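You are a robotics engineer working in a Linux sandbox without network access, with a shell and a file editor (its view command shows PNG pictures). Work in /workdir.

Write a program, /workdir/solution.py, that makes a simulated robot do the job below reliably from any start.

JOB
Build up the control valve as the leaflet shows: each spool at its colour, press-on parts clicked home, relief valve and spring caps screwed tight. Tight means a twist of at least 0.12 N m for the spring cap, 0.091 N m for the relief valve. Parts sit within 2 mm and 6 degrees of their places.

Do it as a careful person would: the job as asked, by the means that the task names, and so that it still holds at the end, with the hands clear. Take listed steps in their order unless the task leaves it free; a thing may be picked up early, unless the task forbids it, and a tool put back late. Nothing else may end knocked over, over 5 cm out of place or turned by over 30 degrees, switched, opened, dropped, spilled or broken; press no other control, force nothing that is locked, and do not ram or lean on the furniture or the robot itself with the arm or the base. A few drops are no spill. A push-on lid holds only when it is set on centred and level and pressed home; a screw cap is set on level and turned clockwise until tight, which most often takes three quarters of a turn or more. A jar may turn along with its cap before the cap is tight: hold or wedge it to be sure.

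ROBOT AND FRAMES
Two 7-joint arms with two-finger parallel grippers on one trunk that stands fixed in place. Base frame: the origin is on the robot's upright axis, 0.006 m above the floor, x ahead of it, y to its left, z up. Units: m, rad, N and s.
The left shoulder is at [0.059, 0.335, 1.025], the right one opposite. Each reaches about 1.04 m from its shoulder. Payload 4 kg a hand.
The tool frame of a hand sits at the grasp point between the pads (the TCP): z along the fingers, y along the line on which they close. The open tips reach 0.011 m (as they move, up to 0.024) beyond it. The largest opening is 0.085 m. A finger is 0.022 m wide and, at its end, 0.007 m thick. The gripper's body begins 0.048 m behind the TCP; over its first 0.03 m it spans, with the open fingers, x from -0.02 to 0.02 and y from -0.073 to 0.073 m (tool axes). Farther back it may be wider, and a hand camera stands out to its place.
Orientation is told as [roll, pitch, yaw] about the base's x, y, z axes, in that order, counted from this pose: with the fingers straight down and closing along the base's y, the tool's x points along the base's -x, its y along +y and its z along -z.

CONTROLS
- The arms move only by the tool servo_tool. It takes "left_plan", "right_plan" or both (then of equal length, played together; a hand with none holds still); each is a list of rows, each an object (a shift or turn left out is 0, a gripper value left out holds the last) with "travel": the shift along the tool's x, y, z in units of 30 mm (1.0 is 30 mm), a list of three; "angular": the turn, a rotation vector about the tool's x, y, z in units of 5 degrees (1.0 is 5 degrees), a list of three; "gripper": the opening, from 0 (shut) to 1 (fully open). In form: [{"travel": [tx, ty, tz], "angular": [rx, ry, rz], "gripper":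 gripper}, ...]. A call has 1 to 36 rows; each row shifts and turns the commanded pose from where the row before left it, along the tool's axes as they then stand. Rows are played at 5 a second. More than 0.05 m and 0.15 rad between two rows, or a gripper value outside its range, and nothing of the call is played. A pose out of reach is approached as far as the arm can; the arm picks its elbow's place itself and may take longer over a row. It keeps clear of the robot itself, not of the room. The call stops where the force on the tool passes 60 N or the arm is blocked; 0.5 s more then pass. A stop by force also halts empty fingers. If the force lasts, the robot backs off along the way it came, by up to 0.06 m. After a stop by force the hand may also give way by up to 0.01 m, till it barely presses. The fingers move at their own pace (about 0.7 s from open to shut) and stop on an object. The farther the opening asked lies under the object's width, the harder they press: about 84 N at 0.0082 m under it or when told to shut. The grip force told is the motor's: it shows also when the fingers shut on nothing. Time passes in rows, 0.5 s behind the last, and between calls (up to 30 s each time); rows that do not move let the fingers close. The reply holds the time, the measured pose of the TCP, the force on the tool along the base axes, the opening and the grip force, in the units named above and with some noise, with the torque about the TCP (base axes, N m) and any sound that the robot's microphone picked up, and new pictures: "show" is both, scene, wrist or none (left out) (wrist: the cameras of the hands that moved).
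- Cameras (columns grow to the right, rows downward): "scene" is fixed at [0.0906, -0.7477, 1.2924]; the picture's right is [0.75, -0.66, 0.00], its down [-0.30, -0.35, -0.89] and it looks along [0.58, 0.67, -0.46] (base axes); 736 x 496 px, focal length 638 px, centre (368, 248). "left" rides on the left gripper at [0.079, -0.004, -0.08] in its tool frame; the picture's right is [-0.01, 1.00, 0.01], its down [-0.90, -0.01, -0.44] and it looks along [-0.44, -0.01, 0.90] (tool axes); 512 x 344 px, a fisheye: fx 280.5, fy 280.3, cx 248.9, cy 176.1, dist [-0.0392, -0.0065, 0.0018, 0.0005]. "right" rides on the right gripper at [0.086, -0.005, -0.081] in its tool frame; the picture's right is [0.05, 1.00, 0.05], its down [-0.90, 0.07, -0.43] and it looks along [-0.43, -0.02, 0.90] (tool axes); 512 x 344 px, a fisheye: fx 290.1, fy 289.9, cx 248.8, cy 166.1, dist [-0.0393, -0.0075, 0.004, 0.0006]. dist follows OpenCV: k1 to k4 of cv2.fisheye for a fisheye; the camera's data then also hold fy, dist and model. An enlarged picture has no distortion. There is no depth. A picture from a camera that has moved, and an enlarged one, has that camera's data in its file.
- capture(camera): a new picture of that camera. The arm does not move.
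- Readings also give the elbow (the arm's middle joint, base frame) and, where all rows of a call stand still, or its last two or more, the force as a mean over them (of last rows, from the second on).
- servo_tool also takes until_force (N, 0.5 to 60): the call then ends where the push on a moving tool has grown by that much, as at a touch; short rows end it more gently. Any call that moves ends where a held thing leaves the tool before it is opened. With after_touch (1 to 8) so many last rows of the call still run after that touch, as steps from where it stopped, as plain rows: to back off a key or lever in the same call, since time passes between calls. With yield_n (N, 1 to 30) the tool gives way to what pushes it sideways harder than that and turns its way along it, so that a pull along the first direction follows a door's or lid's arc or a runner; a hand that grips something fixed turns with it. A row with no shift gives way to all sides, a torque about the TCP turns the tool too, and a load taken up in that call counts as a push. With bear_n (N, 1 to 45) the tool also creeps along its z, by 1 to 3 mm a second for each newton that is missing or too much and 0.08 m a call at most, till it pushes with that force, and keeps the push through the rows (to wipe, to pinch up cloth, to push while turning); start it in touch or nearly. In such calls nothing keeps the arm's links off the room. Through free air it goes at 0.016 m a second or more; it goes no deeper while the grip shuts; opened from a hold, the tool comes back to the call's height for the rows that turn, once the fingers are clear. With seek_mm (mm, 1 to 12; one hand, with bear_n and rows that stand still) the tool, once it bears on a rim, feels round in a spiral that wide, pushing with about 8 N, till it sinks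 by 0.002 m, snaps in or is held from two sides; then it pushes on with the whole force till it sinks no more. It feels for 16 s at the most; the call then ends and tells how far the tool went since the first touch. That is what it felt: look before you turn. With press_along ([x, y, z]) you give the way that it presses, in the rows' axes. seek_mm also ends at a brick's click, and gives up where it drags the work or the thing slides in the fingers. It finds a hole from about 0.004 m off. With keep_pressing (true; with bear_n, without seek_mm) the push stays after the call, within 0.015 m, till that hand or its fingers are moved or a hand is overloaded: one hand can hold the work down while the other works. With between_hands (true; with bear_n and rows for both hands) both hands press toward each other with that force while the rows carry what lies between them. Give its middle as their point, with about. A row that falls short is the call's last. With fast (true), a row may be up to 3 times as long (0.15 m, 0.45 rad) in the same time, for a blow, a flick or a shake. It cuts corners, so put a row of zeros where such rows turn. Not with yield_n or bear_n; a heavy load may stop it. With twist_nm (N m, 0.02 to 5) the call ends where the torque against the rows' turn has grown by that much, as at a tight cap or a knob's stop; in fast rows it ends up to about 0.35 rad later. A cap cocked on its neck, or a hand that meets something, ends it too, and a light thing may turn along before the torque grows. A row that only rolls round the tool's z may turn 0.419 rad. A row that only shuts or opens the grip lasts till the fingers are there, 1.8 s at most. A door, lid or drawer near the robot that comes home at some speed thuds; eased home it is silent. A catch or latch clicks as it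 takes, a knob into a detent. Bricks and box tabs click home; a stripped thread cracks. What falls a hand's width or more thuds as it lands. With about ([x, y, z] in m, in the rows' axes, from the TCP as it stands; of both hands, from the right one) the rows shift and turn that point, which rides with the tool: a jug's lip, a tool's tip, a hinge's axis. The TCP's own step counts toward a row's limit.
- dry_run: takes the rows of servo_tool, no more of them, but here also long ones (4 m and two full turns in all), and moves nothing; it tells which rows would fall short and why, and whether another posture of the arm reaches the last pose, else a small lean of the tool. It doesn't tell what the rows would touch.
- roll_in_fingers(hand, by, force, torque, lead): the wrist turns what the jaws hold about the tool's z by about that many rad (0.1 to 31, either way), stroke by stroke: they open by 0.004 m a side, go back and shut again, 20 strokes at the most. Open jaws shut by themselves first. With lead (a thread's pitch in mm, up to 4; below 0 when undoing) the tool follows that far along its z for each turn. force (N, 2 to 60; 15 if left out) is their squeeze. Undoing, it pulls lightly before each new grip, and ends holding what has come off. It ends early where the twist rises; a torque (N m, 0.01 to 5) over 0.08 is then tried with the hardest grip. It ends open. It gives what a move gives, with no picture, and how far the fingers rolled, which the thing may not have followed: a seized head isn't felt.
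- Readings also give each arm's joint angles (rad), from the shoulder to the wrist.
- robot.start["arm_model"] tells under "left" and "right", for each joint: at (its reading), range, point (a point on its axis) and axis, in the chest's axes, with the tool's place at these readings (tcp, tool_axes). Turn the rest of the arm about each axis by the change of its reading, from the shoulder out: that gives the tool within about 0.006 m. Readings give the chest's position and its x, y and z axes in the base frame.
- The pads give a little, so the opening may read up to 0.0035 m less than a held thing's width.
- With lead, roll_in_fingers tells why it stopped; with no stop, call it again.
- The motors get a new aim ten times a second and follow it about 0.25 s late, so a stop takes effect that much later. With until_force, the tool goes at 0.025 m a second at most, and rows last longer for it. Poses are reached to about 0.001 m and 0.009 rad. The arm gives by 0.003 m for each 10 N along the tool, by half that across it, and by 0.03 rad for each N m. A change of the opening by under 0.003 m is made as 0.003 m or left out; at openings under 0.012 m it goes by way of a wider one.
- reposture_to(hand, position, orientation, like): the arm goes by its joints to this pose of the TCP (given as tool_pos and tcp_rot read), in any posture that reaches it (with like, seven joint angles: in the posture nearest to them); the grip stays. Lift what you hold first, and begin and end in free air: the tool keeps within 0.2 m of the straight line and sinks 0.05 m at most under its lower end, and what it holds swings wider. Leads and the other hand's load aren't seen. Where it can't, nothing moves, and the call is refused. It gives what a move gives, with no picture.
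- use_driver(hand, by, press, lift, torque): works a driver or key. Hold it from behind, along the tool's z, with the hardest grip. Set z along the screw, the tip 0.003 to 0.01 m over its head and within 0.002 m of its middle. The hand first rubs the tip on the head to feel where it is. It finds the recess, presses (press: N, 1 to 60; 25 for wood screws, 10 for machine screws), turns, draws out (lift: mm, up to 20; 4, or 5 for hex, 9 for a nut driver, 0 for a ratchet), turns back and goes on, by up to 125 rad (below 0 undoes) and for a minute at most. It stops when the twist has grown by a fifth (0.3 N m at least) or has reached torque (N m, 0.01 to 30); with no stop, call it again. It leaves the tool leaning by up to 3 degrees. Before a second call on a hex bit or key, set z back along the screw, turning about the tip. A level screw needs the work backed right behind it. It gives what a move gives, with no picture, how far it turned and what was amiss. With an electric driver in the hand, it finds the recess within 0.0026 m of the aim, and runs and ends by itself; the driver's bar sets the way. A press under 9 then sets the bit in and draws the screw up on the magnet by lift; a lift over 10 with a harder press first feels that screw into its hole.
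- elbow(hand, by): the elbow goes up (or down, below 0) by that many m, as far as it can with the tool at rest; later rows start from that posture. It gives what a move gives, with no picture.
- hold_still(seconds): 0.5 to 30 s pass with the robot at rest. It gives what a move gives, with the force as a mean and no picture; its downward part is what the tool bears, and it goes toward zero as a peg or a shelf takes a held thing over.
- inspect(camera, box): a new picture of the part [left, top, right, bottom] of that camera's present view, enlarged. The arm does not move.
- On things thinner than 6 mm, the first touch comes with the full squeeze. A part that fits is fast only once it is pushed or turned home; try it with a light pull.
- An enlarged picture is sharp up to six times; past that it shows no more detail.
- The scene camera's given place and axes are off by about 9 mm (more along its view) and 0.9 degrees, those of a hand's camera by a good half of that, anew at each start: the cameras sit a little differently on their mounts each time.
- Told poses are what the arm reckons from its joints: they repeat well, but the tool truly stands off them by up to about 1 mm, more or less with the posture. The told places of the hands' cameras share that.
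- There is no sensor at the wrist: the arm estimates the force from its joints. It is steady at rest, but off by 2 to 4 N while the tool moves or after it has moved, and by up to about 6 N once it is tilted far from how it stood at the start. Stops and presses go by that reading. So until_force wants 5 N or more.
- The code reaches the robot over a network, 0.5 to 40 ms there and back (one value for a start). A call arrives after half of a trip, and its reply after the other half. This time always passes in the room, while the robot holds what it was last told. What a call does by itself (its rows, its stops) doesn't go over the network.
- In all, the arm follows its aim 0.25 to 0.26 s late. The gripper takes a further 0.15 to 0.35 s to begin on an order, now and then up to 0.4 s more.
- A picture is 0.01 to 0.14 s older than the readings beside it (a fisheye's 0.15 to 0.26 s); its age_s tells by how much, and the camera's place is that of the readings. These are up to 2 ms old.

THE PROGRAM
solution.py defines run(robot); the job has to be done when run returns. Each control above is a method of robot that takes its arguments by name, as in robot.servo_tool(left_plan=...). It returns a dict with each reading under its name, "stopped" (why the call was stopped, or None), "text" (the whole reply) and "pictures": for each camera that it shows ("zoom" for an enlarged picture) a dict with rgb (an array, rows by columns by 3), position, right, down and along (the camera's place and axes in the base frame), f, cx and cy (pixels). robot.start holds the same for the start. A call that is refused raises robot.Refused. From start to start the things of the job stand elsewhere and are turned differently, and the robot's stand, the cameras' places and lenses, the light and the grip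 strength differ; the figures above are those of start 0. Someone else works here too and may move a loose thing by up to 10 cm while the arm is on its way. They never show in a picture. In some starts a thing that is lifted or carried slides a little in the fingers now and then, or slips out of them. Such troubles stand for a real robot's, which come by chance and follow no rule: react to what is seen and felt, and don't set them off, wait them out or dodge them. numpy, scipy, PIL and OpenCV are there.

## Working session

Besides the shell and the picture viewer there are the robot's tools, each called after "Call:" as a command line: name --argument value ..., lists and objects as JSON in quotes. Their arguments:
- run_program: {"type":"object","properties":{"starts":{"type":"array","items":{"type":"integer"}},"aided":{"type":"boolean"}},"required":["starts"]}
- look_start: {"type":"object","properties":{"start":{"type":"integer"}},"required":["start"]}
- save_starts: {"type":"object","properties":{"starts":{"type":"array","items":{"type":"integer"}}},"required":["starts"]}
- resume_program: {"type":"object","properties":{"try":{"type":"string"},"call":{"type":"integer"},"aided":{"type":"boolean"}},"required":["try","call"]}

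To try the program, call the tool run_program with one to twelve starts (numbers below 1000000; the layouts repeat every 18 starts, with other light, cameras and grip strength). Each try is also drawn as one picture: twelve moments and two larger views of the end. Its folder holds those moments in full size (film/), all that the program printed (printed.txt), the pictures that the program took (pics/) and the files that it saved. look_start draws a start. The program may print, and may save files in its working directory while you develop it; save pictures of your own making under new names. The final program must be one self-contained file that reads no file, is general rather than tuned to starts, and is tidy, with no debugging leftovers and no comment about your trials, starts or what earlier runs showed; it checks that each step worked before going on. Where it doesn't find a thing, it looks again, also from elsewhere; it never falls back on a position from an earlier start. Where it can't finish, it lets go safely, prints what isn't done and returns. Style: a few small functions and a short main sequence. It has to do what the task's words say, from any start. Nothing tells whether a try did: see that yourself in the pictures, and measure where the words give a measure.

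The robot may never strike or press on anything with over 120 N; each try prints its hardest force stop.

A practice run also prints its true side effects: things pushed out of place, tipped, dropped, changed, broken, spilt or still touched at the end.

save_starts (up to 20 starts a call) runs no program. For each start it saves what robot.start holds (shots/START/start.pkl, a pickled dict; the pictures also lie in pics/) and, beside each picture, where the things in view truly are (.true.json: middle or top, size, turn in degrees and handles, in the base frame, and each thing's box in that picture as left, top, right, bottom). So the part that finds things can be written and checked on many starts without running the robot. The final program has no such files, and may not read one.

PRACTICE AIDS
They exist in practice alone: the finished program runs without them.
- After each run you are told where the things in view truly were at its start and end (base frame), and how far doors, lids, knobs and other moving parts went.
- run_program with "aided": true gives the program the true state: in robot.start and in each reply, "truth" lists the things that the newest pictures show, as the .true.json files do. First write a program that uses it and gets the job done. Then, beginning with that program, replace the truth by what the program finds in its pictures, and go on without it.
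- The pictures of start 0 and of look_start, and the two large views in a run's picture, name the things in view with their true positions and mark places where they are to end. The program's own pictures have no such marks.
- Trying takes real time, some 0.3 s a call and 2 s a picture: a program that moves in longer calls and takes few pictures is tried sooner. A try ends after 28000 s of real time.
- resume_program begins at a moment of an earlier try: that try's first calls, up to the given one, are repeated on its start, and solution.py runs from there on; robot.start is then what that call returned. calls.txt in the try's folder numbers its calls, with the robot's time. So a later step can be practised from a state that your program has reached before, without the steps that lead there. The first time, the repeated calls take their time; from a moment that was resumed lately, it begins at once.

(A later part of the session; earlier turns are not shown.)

```bash
cd /workdir && cat src/a_head.py src/a_zdbg.py src/c_hand.py; cat dev/build.sh dev/final.py tmp/x_mix.py
```

```text
"""Builds up the control valve in the leaflet's order.

The hand cameras map the bench and are calibrated on the valve body. Each part is then
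looked at from close by, picked up, fitted by feel and checked.
Lengths of parts are told in mm for a kit of size 1; the kit's true size is measured.
"""
import contextlib
import functools
import itertools
from dataclasses import dataclass, replace

import cv2
import numpy as np
from scipy import ndimage
from scipy.optimize import least_squares
from scipy.spatial.transform import Rotation

UP = np.array([0.0, 0.0, 1.0])
DOWN = np.diag([-1.0, 1.0, -1.0])
TURN = 2 * np.pi
CELL = 0.002


class Trouble(Exception):
    """A step did not go as it should."""


def heading(angle):
    return np.array([np.cos(angle), np.sin(angle), 0.0])


CIRCLE = np.array([heading(angle) for angle in np.arange(40) * TURN / 40])


def unit(v):
    return v / np.linalg.norm(v)


def wrap(angle):
    return (angle + np.pi) % TURN - np.pi


def tilted(yaw, tilt=0.0):
    """A hand's angles: its yaw and a level rotation vector, here one about the closing line."""
    return np.array([yaw, -tilt * np.sin(yaw), tilt * np.cos(yaw)])


def attitude(angles):
    """The tool's axes at these angles."""
    return cv2.Rodrigues(np.r_[angles[1:], 0])[0] @ cv2.Rodrigues(angles[0] * UP)[0] @ DOWN


#DBG<
import pickle, time, os, sys
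np.set_printoptions(precision=4, suppress=True, linewidth=220)
DBG = {'n': 0, 't': 0, 'calls': 0, 'live': False}
def log(*a):
    if not DBG['live']: return print(*a)
    with open('log.txt', 'a') as f: print(f"#{DBG['calls']} {DBG['t']:.0f}s", *a, file=f)
def say(h, tag):
    r = h.reply
    extra = [l for l in r['text'].split('\n') if not l.startswith(('t:', 'left_', 'right_', 'chest', 'left joints', 'right joints'))]
    log(f"[{tag}] {h.side[0]} p={h.place} a={h.angles.round(3)} F={h.force} Tz={r[h.side+'_wrist_torque'][2]} w={h.width} gf={r[h.side+'_gripper_force']}", *[e[:330] for e in extra])
class Spy:
    def __init__(s, robot):
        s._r = robot; s.start = robot.start; s.Refused = robot.Refused; DBG['live'] = True; DBG['robot'] = s
    def __getattr__(s, name):
        def call(**kw):
            DBG['calls'] += 1
            r = getattr(s._r, name)(**kw)
            DBG['t'] = r.get('t', DBG['t'])
            if name == 'inspect' and kw['camera'] != 'scene':
                p = dict(r['pictures']['zoom']); p['side'] = kw['camera']; p['truth'] = r.get('truth'); p['rgb'] = None; p.update(DBG.get('extra', {}))
                pickle.dump(p, open(f"c{DBG['calls']:04d}.pkl", 'wb'))
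                cv2.imwrite(f"c{DBG['calls']:04d}.png", r['pictures']['zoom']['rgb'][..., ::-1])
            if r.get('truth'): DBG['truth'] = r['truth']
            return r
        return call
def scene_zoom(name, P, half=0.06):
    robot = DBG['robot']
    if 'scene' not in DBG:
        DBG['scene'] = (robot.start.get('pictures') or {}).get('scene') or robot.capture(camera='scene')['pictures']['scene']
    c = DBG['scene']; d = np.array(P) - c['position']; z = d @ c['along']
    u = c['cx'] + c['f'] * (d @ c['right']) / z; v = c['cy'] + c['f'] * (d @ c['down']) / z; h = c['f'] * half / z
    u = np.clip(u, h * 1.48, 736 - h * 1.48); v = np.clip(v, h, 496 - h)
    r = robot.inspect(camera='scene', box=[max(0, int(u - h * 1.48)), max(0, int(v - h)), min(736, int(u + h * 1.48)), min(496, int(v + h))])
    cv2.imwrite(f"s{DBG['calls']:04d}_{name}.png", r['pictures']['zoom']['rgb'][..., ::-1])
def truth_near(P, name=''):
    T = [t for t in DBG.get('truth', []) if name in t['name']]
    if not T: return None
    t = min(T, key=lambda t: np.linalg.norm(np.array(t['centre']) - P))
    return (t['name'], t['centre'], t['foot_top_z'], t['tilt'], t['yaw'])
def dump_bench(f):
    B = f.bench; b = B.body
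    log('BENCH', [sum(p.kind is k for p in B.loose) for k in KINDS], [(p.kind.name, p.axis.round(1)) for p in B.loose if p.axis[2] < 0.9])
    pickle.dump(dict(body=(b.origin, b.yaw, b.mm), top=B.top, blocks=B.blocks, scenery=B.scenery.heights, loose=[(p.kind.name, p.middle, p.axis, p.colour) for p in B.loose],
        cal={h.side: (h.body.origin, h.body.yaw, h.body.mm, h.mount) for h in f.hands}, left=len(f.seats), seated=f.seated), open(f'bench{f.surveys - 1}.pkl', 'wb'))
def check_load(hand, tag):
    p = hand.held(); DBG['note'] = (tag, p.kind.name, p.middle, p.axis, p.mm)
    v = hand.picture(p.middle, 0.02 + p.kind.length * p.mm / 2)
    q, sc = fit_edges([v], p, Ground(0))
    log(tag, 'in hand', (q.middle - p.middle) @ hand.axes * 1000, round(sc, 2), 'w', hand.width, truth_near(p.middle), p.middle)
def verify(f):
    b = f.bench.body; T = {}
    for w in (*BORES, RELIEF_PORT, *PORTS):
        scene_zoom('v', b.at(w + 20 * UP), 0.025)
        T.update({(t['name'], *t['centre']): t for t in DBG.get('truth', [])})
        if not T: break
    scene_zoom('end', b.origin, 0.1)
    out = []
    for seat in leaflet(f.colours) if T else ():
        p = seat.part(b, seat.home); name = {'seal': 'spool seal', 'spring': 'centring', 'spool': seat.colour}.get(seat.kind.name, seat.kind.name)
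        c = [(np.array(t['centre']) - p.middle) * 1000 for t in T.values() if name in t['name']]
        e = min(c, key=np.linalg.norm, default=np.full(3, 999)); out.append(f'{e[2]:.1f}' + ('' if np.hypot(*e[:2]) < 2 else '!'))
    log('VERIFY', *out)
#DBG>
# ---------------------------------------------------------------- arms

UPPER_ARM, FOREARM, WRIST_TO_TCP = 0.4208, 0.3143, 0.3096
REACH = 0.731
ELBOW_UP = [-0.73, 0.15, 0, 1.6, 0, 1.4, 2.27]
OPEN = 0.085
PAD = 0.011     # half a finger's width
GIVE = 0.0006   # how far the aim runs ahead of the tool for each newton that it presses
SPREAD = 0.25   # how far the tool would slide outward meanwhile, as a share of that
WRIST_BOXES = np.array([[(-20, 20), (-30, 30), (-99, -48)], [(-37, 37), (-22, 22), (-360, -99)],
                        [(-22, 22), (-38, 38), (-360, -99)], [(-51, -33), (-17, 17), (-118, -81)],
                        [(62, 106), (-19, 21), (-112, -67)], [(35, 66), (-13, 13), (-128, -95)],
                        [(35, 76), (-44, 44), (-168, -137)]]) / 1000


def tip_length(width):
    """How far the fingertips stand beyond the TCP at this opening."""
    return np.sqrt(0.0572 ** 2 - (width / 2 - 0.0052) ** 2) - 0.0329


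def finger_boxes(width):
    """Both fingers as boxes: x, y and z ranges in the tool's axes."""
    pad, tip = 500 * width, 1000 * tip_length(width)
    one = np.array([[(-11, 11), (pad, pad + 7.5), (tip - 38, tip)],
                    [(-8, 8), (pad + 7, pad + 14), (tip - 45, tip - 7)],
                    [(-20, 20), (pad + 1, pad + 14), (-48, tip - 38)],
                    [(-14, 14), (pad + 14, pad + 33), (-60, tip - 33)],
                    [(-14, 14), (pad + 30, 52 + pad / 2), (-60, -30)],
                    [(-14, 14), (30, 66 + pad / 6), (-85, -52)]]) / 1000
    return np.vstack([one, one * [[1], [-1], [1]]])


def corners(box):
    return np.array(list(itertools.product(*box)))


@functools.cache
def hand_points(width):
    """Points on those faces of the hand that can face the bench."""
    clouds = []
    for box in np.vstack([finger_boxes(width), WRIST_BOXES]):
        cloud = corners([np.linspace(a, b, int(abs(b - a) / 0.013) + 2) for a, b in box])
        clouds.append(cloud[np.isin(cloud[:, 0], box[0]) | (cloud[:, 2] == box[2, 1])])
    return np.vstack(clouds)


def between(start, end, step=0.04, turn=0.14):
    """Poses at even steps after the first pose, up to the second."""
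    shift, swing = end[0] - start[0], end[1] - start[1]
    count = int(max(np.linalg.norm(shift) / step, (abs(swing[0]) + np.hypot(*swing[1:])) / turn)) + 1
    return [(start[0] + shift * i / count, start[1] + swing * i / count) for i in range(1, count + 1)]


class Hand:
    """One arm. A pose is a place of the TCP and the angles that `attitude` takes."""

    def __init__(self, robot, side):
        self.robot, self.side = robot, side
        self.sign = 1 if side == "left" else -1
        self.shoulder = np.array([0.06, 0.33 * self.sign, robot.start["chest position"][2]])
        self.parking = self.shoulder + [0.3, 0.27 * self.sign, 0.03], tilted(1.6 * self.sign)
        self.mount = np.zeros(6)
        self.body = None    # the valve body, as this arm reckons it
        self.load = None    # the part in the fingers, in the tool's axes
        self.clicks = 0     # how often in this step it has heard a part snap home, less how often one pop loose
        self.setbacks = 0   # how often in this step it has been stopped on its way
        self.asked_width = OPEN
        self.read(robot.start)
        self.aim = self.place, self.angles
        self.fisheye = robot.capture(camera=side)["pictures"][side]
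        self.camera_place = (self.fisheye["position"] - self.place) @ self.axes
        self.camera_axes = np.array([self.fisheye[way] for way in ("right", "down", "along")]) @ self.axes

    def call(self, control, **arguments):
        try:
            reply = control(**arguments)
        except self.robot.Refused as refusal:
            raise Trouble(f"the robot refused: {refusal}") from refusal
        heard = str(reply.get("heard"))
        self.clicks += heard.count("snap") - heard.count("pop")
        if reply.get('heard'): log('[HEARD] heard:', heard, self.side, list(arguments))  #DBG
        return reply

    def read(self, reply):
        self.reply = reply  #DBG
        self.stopped = bool(reply["stopped"])
        self.place = np.array(reply[self.side + "_tool_pos"])
        turned = Rotation.from_euler("xyz", reply[self.side + "_tcp_rot"])
        self.axes = turned.as_matrix() @ DOWN
        self.force = np.array(reply[self.side + "_force"])
        self.twist = reply[self.side + "_wrist_torque"][2]
        self.width = reply[self.side + "_gripper_width"]
        self.pinching = reply[self.side + "_gripper_force"] > 0.5 or self.width > self.asked_width + 0.002
        self.elbow = np.array(reply[self.side + "_elbow"])
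        swing = np.cross(self.axes[:, 2], UP) / np.sinc(np.arccos(min(-self.axes[2, 2], 1)) / np.pi)
        yaw = (Rotation.from_rotvec(-swing) * turned).as_rotvec()[2]
        spin = -self.sign * reply[self.side + "_joint angles"][6]
        self.angles = np.array([self.unwound(self.place, yaw, spin), *swing[:2]])

    def easy_yaw(self, place):
        """The yaw at which the last joint stands in the middle of its range."""
        out = place - self.shoulder
        return np.arctan2(out[1], out[0]) + np.pi

    def unwound(self, place, yaw, spin):
        """The yaw, counted so that moving between two yaws never crosses the last joint's stop."""
        near = self.easy_yaw(place) + spin
        return near + wrap(yaw - near)

    def posture(self, place, axes):
        """The arm's stretch, the wrist's least bend with the elbow anywhere, and its bend and spin with the elbow up."""
        out = place - WRIST_TO_TCP * axes[:, 2] - self.shoulder
        stretch = np.linalg.norm(out)
        droop = np.arccos(np.clip((stretch ** 2 + FOREARM ** 2 - UPPER_ARM ** 2) / (2 * stretch * FOREARM), -1, 1))
        rise = np.arcsin(out[2] / stretch) - droop
        forearm = (np.cos(rise) * unit(out * [1, 1, 0]) + np.sin(rise) * UP) @ axes
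        least = np.arccos(out @ axes[:, 2] / stretch) - droop
        return stretch, least, np.arccos(forearm[2]), np.arctan2(forearm[1], forearm[0])

    def strain(self, place, axes):
        """How awkward a pose is; infinite if it is out of reach, or the wrist could flip or come near the trunk."""
        stretch, least, bend, spin = self.posture(place, axes)
        ahead = place[0] - WRIST_TO_TCP * axes[0, 2]
        if not (ahead > 0.23 and 0.27 < stretch < REACH and least > 0.15 and bend < 1.95 and abs(spin) < 2.7):
            return np.inf
        return 0.7 * (stretch / REACH) ** 16 + 0.03 / least ** 2 + 0.4 * (spin / 2.7) ** 4

    def within_reach(self, place, angles):
        """The pose, drawn level toward the shoulder and righted as far as the arm and its wrist ask."""
        axes = attitude(angles)
        out = place - WRIST_TO_TCP * axes[:, 2] - self.shoulder
        level = out * [1, 1, 0]
        drawn = place - unit(level) * max(np.linalg.norm(level) - np.sqrt(REACH ** 2 - out[2] ** 2) + 1e-4, 0)
        _, least, bend, _ = self.posture(drawn, axes)
        if least > 0.12 and bend < 1.98 or np.hypot(*angles[1:]) < 0.1:
            return drawn, angles
        return self.within_reach(place, angles * [1, 0.98, 0.98])

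    def line(self, start, end, *steps):
        return [self.within_reach(*pose) for pose in between(start, end, *steps)]

    def pose(self, place, angles):
        spin = self.posture(place, attitude(angles))[3]
        return self.within_reach(place, np.array([self.unwound(place, angles[0], spin), *angles[1:]]))

    def held(self):
        """The load in the base's axes."""
        return replace(self.load, middle=self.place + self.axes @ self.load.middle, axis=self.axes @ self.load.axis)

    def unfold(self):
        """Goes to the parking place from high above the bench; by the joints if it can, to get the elbow up."""
        place, angles = self.parking
        try:
            self.read(self.robot.reposture_to(hand=self.side, position=list(place), orientation=[0, 0, angles[0]],
                                              like=ELBOW_UP))
            self.aim = self.place, self.angles
        except self.robot.Refused:
            log('NOTE unfold refused')  #DBG
            self.go(place, angles)

    def raise_elbow(self):
        """Brings the elbow back up if it has wandered to one side."""
        wrist = self.place - WRIST_TO_TCP * self.axes[:, 2]
        log(f'elbow {(self.elbow - self.shoulder) @ unit(np.cross(wrist - self.shoulder, UP)):.3f}', self.side, self.reply[self.side + "_joint angles"])  #DBG
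        if abs((self.elbow - self.shoulder) @ unit(np.cross(wrist - self.shoulder, UP))) > 0.12:
            self.read(self.call(self.robot.elbow, hand=self.side, by=0.3))
            say(self, f'RAISED {(self.elbow - self.shoulder) @ unit(np.cross(wrist - self.shoulder, UP)):.3f} {(self.place - self.aim[0]) * 1000} {self.reply[self.side + "_joint angles"]}')  #DBG

    def rows(self, poses):
        """Rows that lead from the arm's aim through these poses."""
        rows = []
        for (place, angles), (goal, goal_angles) in itertools.pairwise([self.aim, *poses]):
            axes = attitude(angles)
            turn = Rotation.from_matrix(axes.T @ attitude(goal_angles)).as_rotvec(degrees=True)
            rows.append({"travel": list((goal - place) @ axes / 0.03), "angular": list(turn.round(6) / 5)})
        return rows

    def play(self, rows, **options):
        """Plays the rows up to any stop, and makes sure that the load is still there."""
        for first in range(0, len(rows), 36):
            self.read(self.call(self.robot.servo_tool, **{self.side + "_plan": rows[first:first + 36]}, **options))
            if self.stopped:
                self.aim = self.place, self.angles
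                break
        if self.load and not self.pinching:
            say(self, 'SLIP')  #DBG
            load, self.load = self.load, None
            self.grip(max(self.width - 0.003, 0.002))
            self.aim = self.place, self.angles
            self.load = load if self.pinching and self.width > 0.003 else None
            raise Trouble("it came loose in the fingers" if self.load else "it slipped out of the fingers")

    def follow(self, poses, width=None, settle=True):
        """Moves through free air. Rows count from the arm's aim, which is kept track of here."""
        place, angles = poses[-1]
        for _ in range(3):
            rows = self.rows(poses + poses[-1:] * (3 * settle))
            if width is not None:
                rows.insert(len(poses), {"gripper": min(width / OPEN, 1.0)})
            self.play(rows)
            miss = np.linalg.norm(self.place - place) + 0.1 * np.linalg.norm(self.angles - angles)
            trust = 0.2 if miss < 0.0032 else 1.0
            self.aim = place + trust * (self.place - place), angles + trust * (self.angles - angles)
            if self.stopped or miss > 0.0032: say(self, f'follow miss {miss*1000:.1f}')  #DBG
            if self.stopped or miss > 0.04 or np.linalg.norm(self.force) > 15:
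                break
            if miss < (0.0032 if settle else 0.01):
                return
            poses = between(self.aim, (place, angles))
        if self.stopped or miss > 0.005:
            self.setbacks += 1
            raise Trouble(f"the {self.side} arm was stopped on its way")

    def go(self, place, angles=None, **options):
        self.follow(between(self.aim, self.pose(place, self.aim[1] if angles is None else angles)), **options)

    def lower(self, place):
        """Goes down to that place or until it touches; tells whether it touched."""
        angles = self.aim[1]
        self.play(self.rows(between(self.aim, (place, angles), 0.005)), until_force=7)
        self.aim = np.r_[place[:2], self.place[2]] if self.stopped else place, angles
        say(self, f'lower {place[2]:.4f}')  #DBG
        return self.stopped

    def press(self, force):
        """Pushes straight down. The aim leans toward the shoulder, since the arm spreads as it gives."""
        angles, along = self.aim[1], unit(SPREAD * unit((self.shoulder - self.place) * [1, 1, 0]) - UP)
        self.play([{}] * 8, bear_n=force, press_along=list(along @ attitude(angles)))
        if not self.stopped:
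            self.aim = self.place + along * GIVE * max(self.force[2], 0), angles
        say(self, f'press {force}')  #DBG

    def seek(self, force):
        """Feels round for a way down."""
        self.play([{}] * 8, bear_n=force, press_along=list(-UP @ attitude(self.aim[1])), seek_mm=4)
        self.aim = self.place - UP * GIVE * max(self.force[2], 0), self.angles
        say(self, f'seek {force}')  #DBG

    def turn(self, poses, **options):
        """Rolls the upright hand through poses that lie on one upright line."""
        rows = self.rows([(poses[0][0], tilted(self.aim[1][0])), *poses])
        self.aim = poses[-1]
        self.play(rows, **options)
        if options: say(self, 'turn')  #DBG

    def grip(self, width):
        self.asked_width = width
        self.play([{"gripper": float(np.clip(width / OPEN, 0, 1))}])

    def grips(self, width):
        """Whether the fingers press on something of this width."""
        return self.pinching and width - 0.007 < self.width < width + 0.0032

    def picture(self, point, radius):
        """An enlarged picture of what lies within `radius` of the point."""
        lens = self.fisheye
        seen = self.camera_axes @ ((point - self.place) @ self.axes - self.camera_place) - self.mount[:3]
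        ends = (seen[:2] + [[-radius, 0], [radius, 0]]) / max(seen[2], 0.03)
        matrix = np.array([[lens["f"], 0, lens["cx"]], [0, lens["fy"], lens["cy"]], [0, 0, 1]])
        (left, v0), (right, v1) = cv2.fisheye.distortPoints(ends[None], matrix, np.array(lens["dist"], float))[0]
        height, width = lens["rgb"].shape[:2]
        row = np.clip((v0 + v1) / 2, 8, height - 8)
        box = [np.clip(left, 0, width - 20), row - 8, np.clip(right, 20, width), row + 8]
        DBG['extra'] = dict(side=self.side, mount=self.mount, place=self.place, axes=self.axes, width=self.width, point=point, note=DBG.pop('note', None))  #DBG
        reply = self.call(self.robot.inspect, camera=self.side, box=[int(round(edge)) for edge in box])
        fingers = [self.place + corners(box) @ self.axes.T for box in finger_boxes(max(self.width - 0.002, 0))]
        return View(reply["pictures"]["zoom"], self.mount, fingers)


#!/bin/bash
# build.sh [extra file] : debug build
cd /workdir; cat src/*.py $1 > solution.py; python3 -m py_compile solution.py
import glob,re,py_compile
s=''.join(open(f).read() for f in sorted(glob.glob('/workdir/src/*.py')))
s=re.sub(r'#DBG<\n.*?#DBG>\n','',s,flags=re.S)
s=''.join(l for l in s.splitlines(True) if not l.rstrip().endswith('#DBG'))
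assert 'DBG' not in s and not re.search(r'(?<![.\w])(log|say)\(',s)
open('/workdir/solution.py','w').write(s.rstrip()+'\n'); py_compile.compile('/workdir/solution.py',doraise=True)
print(len(s.splitlines()),'lines; long:',[(i+1,len(l)) for i,l in enumerate(s.splitlines()) if len(l)>120])


_bring, _takes, _set_down = Fitter.bring, takes, Fitter.set_down
def takes(bench, hands, part, skew=0.0):
    if part.kind is DBG.get('skewed') and abs(part.axis[2]) < 0.5 and abs(skew) < DBG['skew']: return {}
    return _takes(bench, hands, part, skew)
def set_down(self, grasp, part, rise):
    DBG['skewed'] = None; rng = DBG['rng']
    if part.kind is SEAL and part.middle[2] > self.bench.table + 0.05:
        part = replace(part, middle=part.middle + 0.0026 * heading(rng.uniform(0, TURN)))
    return _set_down(self, grasp, part, rise)
def bring(self, seat):
    pos = np.array(DBG['robot'].start['pictures']['scene']['position'])
    if 'drops' not in DBG:
        rng = DBG['rng'] = np.random.default_rng(int(abs(pos * [1, 7, 31]).sum() * 1e4))
        DBG['drops'] = [(PLUG, TAMPER, SPOOL, SPRING, RETAINER)[i] for i in rng.permutation(5)[:2]]
    if seat.kind not in DBG['drops']:
        _bring(self, seat)
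        if seat.kind is SPRING and self.seated and not DBG.get('sp'):
            DBG['sp'] = True; self.note_fitted(None); raise Trouble('TEST forgot')
        return
    DBG['drops'].remove(seat.kind); rng = DBG['rng']; bench = self.bench
    take, _ = next_move(bench, self.hands, list(filter(seat.suits, bench.loose)), seat)
    self.look_at(take); take, _ = next_move(bench, self.hands, [take.part], seat); self.pick(take)
    hand = take.hand; spots = list(bench.free_spots([])); spot = spots[(2 if hand.side == 'right' else 3) + 2 * (seat.kind in (SPOOL, RELIEF))]
    angles = tilted(hand.easy_yaw(spot) + rng.choice([-1, 1]) * rng.uniform(0.5, 1.2), 0.8); axes = attitude(angles)
    low = min((np.vstack([hand_points(round(hand.width, 3))] + hand.load.solids()) @ axes.T)[:, 2])
    place = spot - axes @ hand.load.middle * [1, 1, 0]; low = bench.ground().widened(0.004).clearance(place + np.vstack([hand_points(round(hand.width, 3))] + hand.load.solids()) @ axes.T)
    self.travel(hand, hand.pose(place + (0.008 - low) * UP, angles))
    self.release(take); hand.go(hand.aim[0] + 0.08 * UP)
    self.take_stock(seat)
    lying = [p for p in bench.loose if seat.suits(p) and abs(p.axis[2]) < 0.5]
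    DBG['skewed'], DBG['skew'] = seat.kind, rng.choice([0.5, 0.75])
    try:
        if lying: self.move_aside(lying)
    finally: DBG['skewed'] = None
Fitter.bring, Fitter.set_down = bring, set_down
```

```bash
cd /workdir && cat src/b_view.py src/d_valve.py src/e_parts.py
```

```text
# ---------------------------------------------------------------- pictures

class View:
    """An enlarged picture of a hand camera; `mount` corrects the camera's told place."""

    def __init__(self, picture, mount, fingers):
        self.rgb = picture["rgb"]
        self.told_place = np.array(picture["position"])
        self.told_axes = np.array([picture["right"], picture["down"], picture["along"]])
        self.lens = np.array([[picture["f"], 0, picture["cx"] - 0.5],
                              [0, picture["f"], picture["cy"] - 0.5], [0, 0, 1]])
        self.slopes = {}
        self.correct(mount)
        self.free = ~self.cover(fingers)

    def correct(self, mount):
        self.place = self.told_place + mount[:3] @ self.told_axes
        self.matrix = self.lens @ Rotation.from_rotvec(mount[3:]).as_matrix() @ self.told_axes
        return self

    def pixels(self, points):
        seen = (points - self.place) @ self.matrix.T
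        return seen[..., :2] / np.maximum(seen[..., 2:], 1e-3)

    def on_level(self, pixel, z):
        ray = np.linalg.solve(self.matrix, [pixel[0], pixel[1], 1.0])
        return self.place + ray * (z - self.place[2]) / ray[2]

    def cover(self, solids):
        """The pixels that convex solids, each given by its corners, fill."""
        return filled(self.rgb.shape[:2], [self.pixels(solid) for solid in solids])

    def within(self, mask, points):
        u, v = np.moveaxis(np.int64(np.floor(self.pixels(points) + 1.5)), -1, 0)
        return np.pad(mask, 1)[np.clip(v, 0, mask.shape[0] + 1), np.clip(u, 0, mask.shape[1] + 1)]

    def shows(self, points):
        return self.within(self.free, points)

    def colours(self, points):
        at = self.pixels(points).astype(np.float32)
        flat = at.reshape(-1, at.shape[-2], 2)
        found = cv2.remap(self.rgb.astype(np.float32), flat, None, cv2.INTER_LINEAR, borderMode=cv2.BORDER_REPLICATE)
        return found.reshape(at.shape[:-1] + (3,))

    def scale(self, point):
        """Pixels to the metre at that point."""
        return self.lens[0, 0] / ((point - self.place) @ self.matrix[2])

    def tints(self):
        """Masks of the bare wood and of the ways in which things stand out from it."""
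        red, green, blue = cv2.split(np.log(cv2.GaussianBlur(np.float32(self.rgb), (0, 0), 1) + 8))
        hue, saturation, value = hsv(self.rgb)
        brown = self.free & (hue > 4) & (hue < 66) & (saturation > 0.2) & (saturation < 0.88) & (abs(value - 120) < 95)
        redder, yellower, lighter = (shade - np.median(shade[brown] if brown.any() else shade)
                                     for shade in (red - green, green - blue, green))
        wood = (np.hypot(redder, yellower) < 0.16) & (lighter < 0.5)
        grey = ~wood & (redder + yellower < -0.2) & (redder > -0.45)
        glow = redder + lighter / 4
        rough = cv2.morphologyEx(green, cv2.MORPH_GRADIENT, np.ones((5, 5))) > 0.2
        return {"wood": wood, "green": redder < -0.42, "orange": ~wood & (glow > 0.26), "grey": grey,
                "amber": ~wood & (glow < 0.34) & ((redder + yellower > -0.2) | (value > 250)),
                "pale": grey & (lighter > 0), "wiry": grey & (lighter < 0.1) & rough, "light": lighter > 0.35}

    def detail(self, points):
        """The contrast of fine lines at each point."""
        sigma = max(0.7, 0.00025 * self.scale(points[0]))
        smooth = cv2.GaussianBlur(np.log(np.float32(self.rgb).mean(-1) + 30), (0, 0), sigma)
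        bend = cv2.Laplacian(smooth, -1, scale=sigma ** 2)
        return abs(cv2.remap(bend, np.float32(self.pixels(points))[None], None, cv2.INTER_LINEAR)[0])

    def edges(self, points, runs, blur):
        """How clearly, from 0 to 1, an edge passes each point in the direction given."""
        if not points.size:
            return np.zeros(points.shape[:-1])
        sigma = 2 ** round(np.log2(max(1.0, blur * self.scale(points[0, 0]))))
        if sigma not in self.slopes:
            smooth = cv2.GaussianBlur(np.log(np.float32(self.rgb) + 30), (0, 0), sigma)
            self.slopes[sigma] = [cv2.Sobel(smooth, -1, dx, 1 - dx, scale=sigma / 8) for dx in (1, 0)]
        at = self.pixels(points)
        run = self.pixels(points + 1e-4 * runs) - at
        run /= np.linalg.norm(run, axis=-1, keepdims=True) + 1e-9
        du, dv = (cv2.remap(slope, np.float32(at), None, cv2.INTER_LINEAR) for slope in self.slopes[sigma])
        across = np.linalg.norm(du * run[..., 1:] - dv * run[..., :1], axis=-1)
        along = np.linalg.norm(du * run[..., :1] + dv * run[..., 1:], axis=-1)
        return across / (across + 2 * along + 0.1)


def filled(shape, outlines):
    """A mask with the convex hull of each outline, given as (column, row) pairs, filled in."""
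    mask = np.zeros(shape, np.uint8)
    for outline in outlines:
        cv2.fillConvexPoly(mask, cv2.convexHull(np.int32(np.clip(outline, -1e4, 1e4) * 16)), 1, shift=4)
    return mask > 0


def hsv(rgb):
    """Hue in degrees, saturation 0 to 1 and value 0 to 255."""
    flat = cv2.cvtColor(np.float32(rgb).reshape(-1, 1, 3), cv2.COLOR_RGB2HSV)
    return np.moveaxis(flat.reshape(np.shape(rgb)), -1, 0)


def paints(rgb):
    """Masks of the three colours that tell the spools apart."""
    hue, saturation, value = hsv(rgb)
    vivid = (saturation > 0.4) & (value > 60)
    return {"red": vivid & ((hue > 315) | (hue < 28)), "yellow": vivid & (hue > 28) & (hue < 75),
            "blue": vivid & (hue > 183) & (hue < 255)}


def blobs(mask, least, most):
    """Middle and mask of each patch whose area lies between the bounds."""
    count, labels, stats, middles = cv2.connectedComponentsWithStats(np.uint8(mask))
    return [(middles[i], labels == i) for i in range(1, count) if least < stats[i, 4] < most]


def level_grid(xs, ys, z):
    return np.stack(np.broadcast_arrays(xs[:, None], ys[None, :], z), -1)


# ---------------------------------------------------------------- the valve body

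BORES = np.array([[0, 58.0, 0], [0, 0, 0], [0, -58.0, 0]])
MARKS = BORES + [-34.5, 0, 0]
PORTS = np.array([[-33.5, 87.0, 0], [-33.5, -29.0, 0]])
RELIEF_PORT = np.array([0, 116.0, 0])
LANDMARKS = np.vstack([MARKS, PORTS, RELIEF_PORT])
HOLE_RADII = (9.1, 9.1, 10.2)
MARK_HALF = 9.0


@dataclass
class Body:
    """The top face: origin at the middle bore, x away from the marks, y toward the relief port."""
    origin: np.ndarray
    yaw: float
    mm: float

    def at(self, local):
        return self.origin + self.mm * Rotation.from_euler("z", self.yaw).apply(
            np.reshape(local, (-1, 3))).reshape(np.shape(local))

    def solids(self):
        """The block, its base plate, the fittings on its front and the bosses on its top."""
        boxes = [[(-50, 24), (-87, 143), (-105, 0)], [(-55, 32), (-110, 166), (-105, -92)]]
        boxes += [[(-56, -50), (y - 15, y + 15), (-105, 0)] for y in BORES[:, 1]]
        boss = np.vstack([15.5 * CIRCLE, 15.5 * CIRCLE + 8.5 * UP])
        return [self.at(corners(box)) for box in boxes] + [self.at(bore + boss) for bore in BORES]


def body_likeness(view, body):
    """How much darker the holes are than the grey paint round them."""
    ring = np.array([heading(a) for a in np.arange(8) * TURN / 8])
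    holes = LANDMARKS[3:, None]
    if not view.shows(body.at(LANDMARKS)).all():
        return 0.0
    inside = np.median(view.colours(body.at(holes + 4 * ring))[..., 2], 1)
    around = np.median(view.colours(body.at(holes + 15 * ring)), 1)
    if hsv(around)[1].max() > 0.33:
        return 0.0
    return np.min(1 - inside / (around[:, 2] + 1))


def spot_body(views, z=0.84):
    """A first guess of the body, from its three colour marks in a row."""
    grid = level_grid(np.arange(0.3, 0.9, 0.001), np.arange(-0.45, 0.45, 0.001), z)
    guesses = []
    for view in views:
        shown = view.shows(grid)
        patches = [[(name, grid[int(round(v)), int(round(u))]) for (u, v), _ in
                    blobs(ndimage.binary_opening(mask & shown, iterations=2), 80, 700)]
                   for name, mask in paints(view.colours(grid)).items()]
        for (first, a), (second, b) in itertools.permutations(sum(patches, []), 2):
            for i, j in ((0, 1), (1, 2), (0, 2)):
                mm = np.linalg.norm(a - b) / (BORES[i, 1] - BORES[j, 1])
                if first != second and 0.00085 < mm < 0.0012:
                    body = Body(np.zeros(3), np.arctan2(b[0] - a[0], a[1] - b[1]), mm)
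                    body.origin = a - body.at(MARKS[i] - [8, 0, 0])
                    guesses.append((body_likeness(view, body), body))
    likeness, body = max(guesses, key=lambda guess: guess[0], default=(0, None))
    return body if likeness > 0.4 else None


def landmark_outline(index):
    """Points on a landmark's edge, from the landmark, and their outward normals."""
    if index >= len(MARKS):
        normals = np.array([heading(a) for a in np.arange(48) * TURN / 48])
        return normals * HOLE_RADII[index - len(MARKS)], normals
    run = np.linspace(-1, 1, 12)[:, None]
    points = [run * [0, 6, 0], run * [4, 0, 0] + [-7, MARK_HALF, 0], run * [4, 0, 0] + [-7, -MARK_HALF, 0]]
    return np.vstack(points), np.repeat([[1.0, 0, 0], [0, 1, 0], [0, -1, 0]], 12, 0)


def find_landmark(view, body, index, doubt):
    """The pixel of a mark's back edge or a hole's middle, if it lies within `doubt` mm."""
    edge, normals = landmark_outline(index)
    middle = LANDMARKS[index]
    paint = np.median(view.colours(body.at(level_grid(np.arange(-6, 19, 2), np.arange(-20, 21, 2), 0) + middle)), (0, 1))
    steps = np.arange(-doubt, doubt + 0.1, 0.75)
    shifts = level_grid(steps, steps, 0).reshape(-1, 1, 3)

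    def unlike(offset):
        seen = view.colours(body.at(middle + shifts + edge + offset * normals))
        return np.minimum(np.linalg.norm(seen - paint, axis=-1) / np.linalg.norm(paint), 0.4).mean(1)

    contrast = unlike(-1.5) + unlike(-3) - unlike(0.7) - unlike(2.2)
    middle = middle + shifts[np.argmax(contrast), 0]
    if contrast.max() < 0.3 or not view.shows(body.at(middle + edge + 2 * normals)).all():
        return None
    depth = np.arange(2.5, -2.5, -0.05)
    seen = view.colours(body.at(middle + edge[:, None] + normals[:, None] * depth[:, None]))
    slope = np.linalg.norm(ndimage.gaussian_filter1d(seen, 3, axis=1, order=1), axis=-1)
    peaks = (slope >= ndimage.maximum_filter1d(slope, 9, axis=1)) & (slope > 0.25 * slope.max(1, keepdims=True))
    offsets = depth[np.argmax(peaks, 1)]
    design = np.c_[normals[:, :2], np.ones(len(edge))]
    fit = least_squares(lambda x: design @ x - offsets, np.zeros(3), loss="cauchy", f_scale=0.15)
    if np.median(np.abs(fit.fun)) > 0.3:
        return None
    return view.pixels(body.at(middle + [*fit.x[:2], 0]))


def adjust(views, body, doubt, top=None):
    """Fits the body and the camera's mount to the landmarks seen, and to the height felt."""
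    sightings = [(view, index, find_landmark(view, body, index, doubt))
                 for view in views for index in range(len(LANDMARKS))]
    sightings = [sighting for sighting in sightings if sighting[2] is not None]
    if len(sightings) < 12:
        raise Trouble("the valve body's marks and holes do not show")

    def misfit(x):
        places = Body(x[:3], x[3], x[4] / 1000).at(LANDMARKS)
        for view in views:
            view.correct(x[5:])
        errors = [view.pixels(places[index]) - pixel for view, index, pixel in sightings]
        return np.r_[np.ravel(errors), x[5:8] / 0.01, x[8:] / 0.02, 0 if top is None else (x[2] - top) / 0.0003]

    first = np.r_[body.origin, body.yaw, body.mm * 1000, np.zeros(6)]
    fit = least_squares(misfit, first, loss="soft_l1", x_scale=0.001)
    x = fit.x
    log('adjust', len(sightings), 'rms', np.sqrt(np.mean(fit.fun[:-7] ** 2)).round(2), 'max', np.abs(fit.fun).max().round(2), x[:5], x[5:] * 1000)  #DBG
    return Body(x[:3], x[3], x[4] / 1000), x[5:]


# ---------------------------------------------------------------- the loose parts

@dataclass(frozen=True)
class Kind:
    """A round part. Its profile, from the foot up, and its further edges are (height, radius) pairs."""
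    name: str
    tint: str
    profile: tuple
    grip: tuple             # the heights between which the pads take it
    rings: tuple = ()
    knurl: tuple = ()       # heights at which a knurl tells its top
    squeeze: float = 0.0035  # m by which the jaws close under its width
    slope: float = 0.0      # rad by which its axis rises when it lies on its side

    @property
    def length(self):
        return self.profile[-1][0]

    @property
    def radius(self):
        return max(radius for _, radius in self.profile)

    def radius_at(self, heights):
        return np.interp(heights, *zip(*self.profile), left=0, right=0)


PLUG = Kind("port plug", "pale", ((0, 7.8), (8.2, 8.2), (8.2, 10.9), (10.4, 10.9), (10.4, 7), (22.2, 7), (23, 6.2)),
            grip=(13.5, 22.2), slope=-0.31)
RELIEF = Kind("relief valve", "grey", ((0, 7), (22, 7), (22, 9), (33.6, 9), (33.6, 13.4), (47.6, 13.4), (47.6, 5), (64, 5)),
              grip=(37, 47.6), squeeze=0.0045, slope=0.085)
TAMPER = Kind("tamper cap", "orange", ((0, 8.9), (18.6, 8.9), (20, 7.5)), grip=(6, 18.6), rings=((0, 5.3), (14.8, 8.9)))
SEAL = Kind("seal", "green", ((0, 11.8), (10, 11.8)), grip=(4, 10), rings=((0, 8.3), (10, 8.3)), squeeze=0.0042)
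SPOOL = Kind("spool", "grey", ((0, 7.5), (91.8, 7.5), (91.8, 10.3), (97.8, 10.3), (97.8, 5.9), (131, 5.9), (132, 4.9)),
             grip=(104, 131), squeeze=0.008, slope=0.03)
SPRING = Kind("spring", "wiry", ((0, 8.5), (1, 9), (24.8, 9), (25.8, 8.5)), grip=(10, 24.8), rings=((0, 6.9), (25.8, 6.9)))
RETAINER = Kind("retainer", "amber", ((0, 9.9), (11.3, 9.9), (12.1, 9.2)), grip=(3, 11.3), rings=((0, 6.2),))
CAP = Kind("spring cap", "grey", ((0, 18.4), (60, 18.4), (61.4, 17)), grip=(30, 60), rings=((0, 15.6), (57.3, 18.4)),
           knurl=(45, 48, 51, 54), squeeze=0.008)
KINDS = PLUG, RELIEF, TAMPER, SEAL, SPOOL, SPRING, RETAINER, CAP


@dataclass(eq=False)
class Part:
    """`axis` points from the part's foot to its top; `mm` is the length of one mm of its kind."""
    kind: Kind
    middle: np.ndarray
    axis: np.ndarray
    mm: float
    colour: str = ""
    likeness: float = 1.0

    def along(self, height):
        return self.middle + self.axis * (height - self.kind.length / 2) * self.mm

    def frame(self, toward):
        front = unit(toward - (toward @ self.axis) * self.axis)
        return np.array([front, np.cross(self.axis, front), self.axis])

    def ring(self, height, radius):
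        return self.along(height) + radius * self.mm * CIRCLE @ self.frame(np.eye(3)[np.argmin(abs(self.axis))])

    def solids(self):
        return [np.vstack(pair) for pair in itertools.pairwise(self.ring(*step) for step in self.kind.profile)]

    def resting(self, spot, axis):
        """The same part as it would stand or lie on that spot."""
        if abs(axis[2]) < 0.5:
            axis = np.cos(self.kind.slope) * unit(axis * [1, 1, 0]) + np.sin(self.kind.slope) * UP
        rise = max(radius * np.hypot(*axis[:2]) + (self.kind.length / 2 - z) * axis[2] for z, radius in self.kind.profile)
        return replace(self, middle=spot + rise * self.mm * UP, axis=axis)

    def outline(self, eye):
        """Points on the edges that show from `eye`, and the edges' directions there."""
        frame = self.frame(eye - self.middle)
        eye = frame @ (eye - self.along(0)) / self.mm
        kind = self.kind
        points = [CIRCLE * radius + z * UP for z, radius in kind.profile + kind.rings]
        runs = [np.cross(UP, CIRCLE)] * len(points)
        heights = np.arange(0.7, kind.length - 1, 1.5)
        radii = kind.radius_at(heights)
        forward = np.minimum(radii / eye[0], 1)
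        points += [np.c_[radii * forward, side * radii * np.sqrt(1 - forward ** 2), heights] for side in (-1, 1)]
        runs += [np.tile(UP, (len(line), 1)) for line in points[len(runs):]]
        points, runs = np.vstack(points), np.vstack(runs)
        rays = points + (eye - points) / np.linalg.norm(eye) * np.geomspace(0.6, 60, 14)[:, None, None]
        hidden = np.any(np.hypot(rays[..., 0], rays[..., 1]) < kind.radius_at(rays[..., 2]) - 0.1, 0)
        return self.along(0) + self.mm * points[~hidden] @ frame, runs[~hidden] @ frame


def fit_edges(views, part, ground, shifts=np.eye(3)[:2], span=0.004):
    """Shifts the part, and turns it if it lies, till its edges are those of the pictures; also tells how well."""
    spin = UP * (abs(part.axis[2]) < 0.5)
    steps = np.array(list(itertools.product((0, -1, 1, -2, 2), repeat=len(shifts) + int(spin[2]))))
    lever = max(part.kind.length / 2, part.kind.radius) * part.mm
    for step in span / 2 ** np.arange(1, np.log2(span / 0.0001)):
        moves = step * steps[:, :len(shifts)] @ np.array(shifts)
        turns = Rotation.from_rotvec(step / lever * steps[:, -1:] * spin).as_matrix()
        strengths = []
        for view in views:
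            points, runs = part.outline(view.place)
            shown = view.shows(points) & ~ground.hides(points, view.place)
            points = (points[shown] - part.middle) @ turns.transpose(0, 2, 1) + part.middle + moves[:, None]
            strengths.append(view.edges(points, runs[shown] @ turns.transpose(0, 2, 1), 0.5 * step))
        strengths = np.hstack(strengths)
        best = np.argmax(strengths.sum(1))
        part = replace(part, middle=part.middle + moves[best], axis=turns[best] @ part.axis)
    return part, strengths[best].sum() / (len(strengths[best]) + 10)


def fit_tint(views, part, span):
    """Shifts the part to where its tint fills its outline and ends there; also tells how well."""
    half = int((span + np.hypot(part.kind.length / 2, part.kind.radius) * part.mm * 1.3) / CELL) + 3
    line = np.arange(-half, half + 1) * CELL
    grid = level_grid(line, line, 0) + part.middle
    corners, scores = np.vstack(part.solids()), 0
    for view in views:
        rays = corners - view.place
        shadow = view.place + rays * (part.middle[2] - view.place[2]) / rays[:, 2:]
        inside = np.float32(filled(grid.shape[:2], [(shadow - grid[0, 0])[:, 1::-1] / CELL]))
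        core, rim = cv2.erode(inside, None), cv2.dilate(inside, None) - inside
        tint = np.where(view.shows(grid), view.within(view.tints[part.kind.tint], grid), 0.3)
        scores = scores + cv2.filter2D(tint, -1, core / core.sum() - rim / rim.sum()) / len(views)
    scores[np.linalg.norm(grid - part.middle, axis=-1) > span] = -1
    best = np.unravel_index(np.argmax(cv2.blur(scores, (3, 3))), scores.shape)
    return replace(part, middle=grid[best]), scores[best]


def marking(views, part):
    """From -1 to 1: whether the part's knurl shows where it should."""
    found = []
    for view, height in itertools.product(views, part.kind.knurl):
        points = part.ring(height, part.kind.radius)
        facing = (points - part.along(height)) / (part.kind.radius * part.mm)
        shown = view.shows(points) & (facing @ unit(view.place - part.along(height)) > 0.3)
        found += list(view.detail(points)[shown])
    return np.tanh(np.log(np.mean(found) / 0.009 + 0.01)) if len(found) > 10 else 0.0


def paint_at(views, points):
    """The spool colour that these points have, if any."""
    seen = np.vstack([view.colours(points)[view.shows(points)] for view in views] + [np.zeros(3)])
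    count, name = max((mask.sum(), name) for name, mask in paints(seen).items())
    return name if count > 0.2 * len(seen) else ""


def identify(views, spot, mm, ground, kinds):
    """The part that rests at this spot, on whichever face, or None."""
    near = level_grid(np.arange(-5, 6) * CELL, np.arange(-5, 6) * CELL, 0.008) + spot
    views = [view for view in views if view.shows(spot) and not ground.hides(near[5], view.place)[5]]
    found = []
    for kind in kinds:
        if not any(view.within(view.tints[kind.tint], near).mean() > 0.2 for view in views):
            continue
        part, span = Part(kind, spot, UP, mm), max(0.008, 0.3 * kind.length * mm)
        lying = [fit_tint(views, part.resting(spot, axis), span) for axis in CIRCLE[:20:1 if kind.length > 30 else 2]]
        for part, fill in (fit_tint(views, part.resting(spot, UP), span), max(lying, key=lambda fit: fit[1])):
            for way in ((1,) if kind in (SEAL, SPRING) else (1, -1)) * int(fill > 0.25):
                fitted, edges = fit_edges(views, part.resting(np.r_[part.middle[:2], spot[2]], way * part.axis), ground)
                found.append((edges + 0.3 * fill + 0.06 * marking(views, fitted) + 0.02 * fitted.axis[2], fitted))
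    log('identify', spot[:2], len(views), *[f"| {f[1].kind.name} {f[1].axis[2]:.0f} {f[0]:.2f}" for f in sorted(found, key=lambda f: -f[0])[:3]])  #DBG
    score, part = max(found, key=lambda fit: fit[0], default=(0, None))
    if score < 0.55:
        return None
    return replace(part, likeness=score, colour=paint_at(views, part.ring(95, 9)) if part.kind is SPOOL else "")
```

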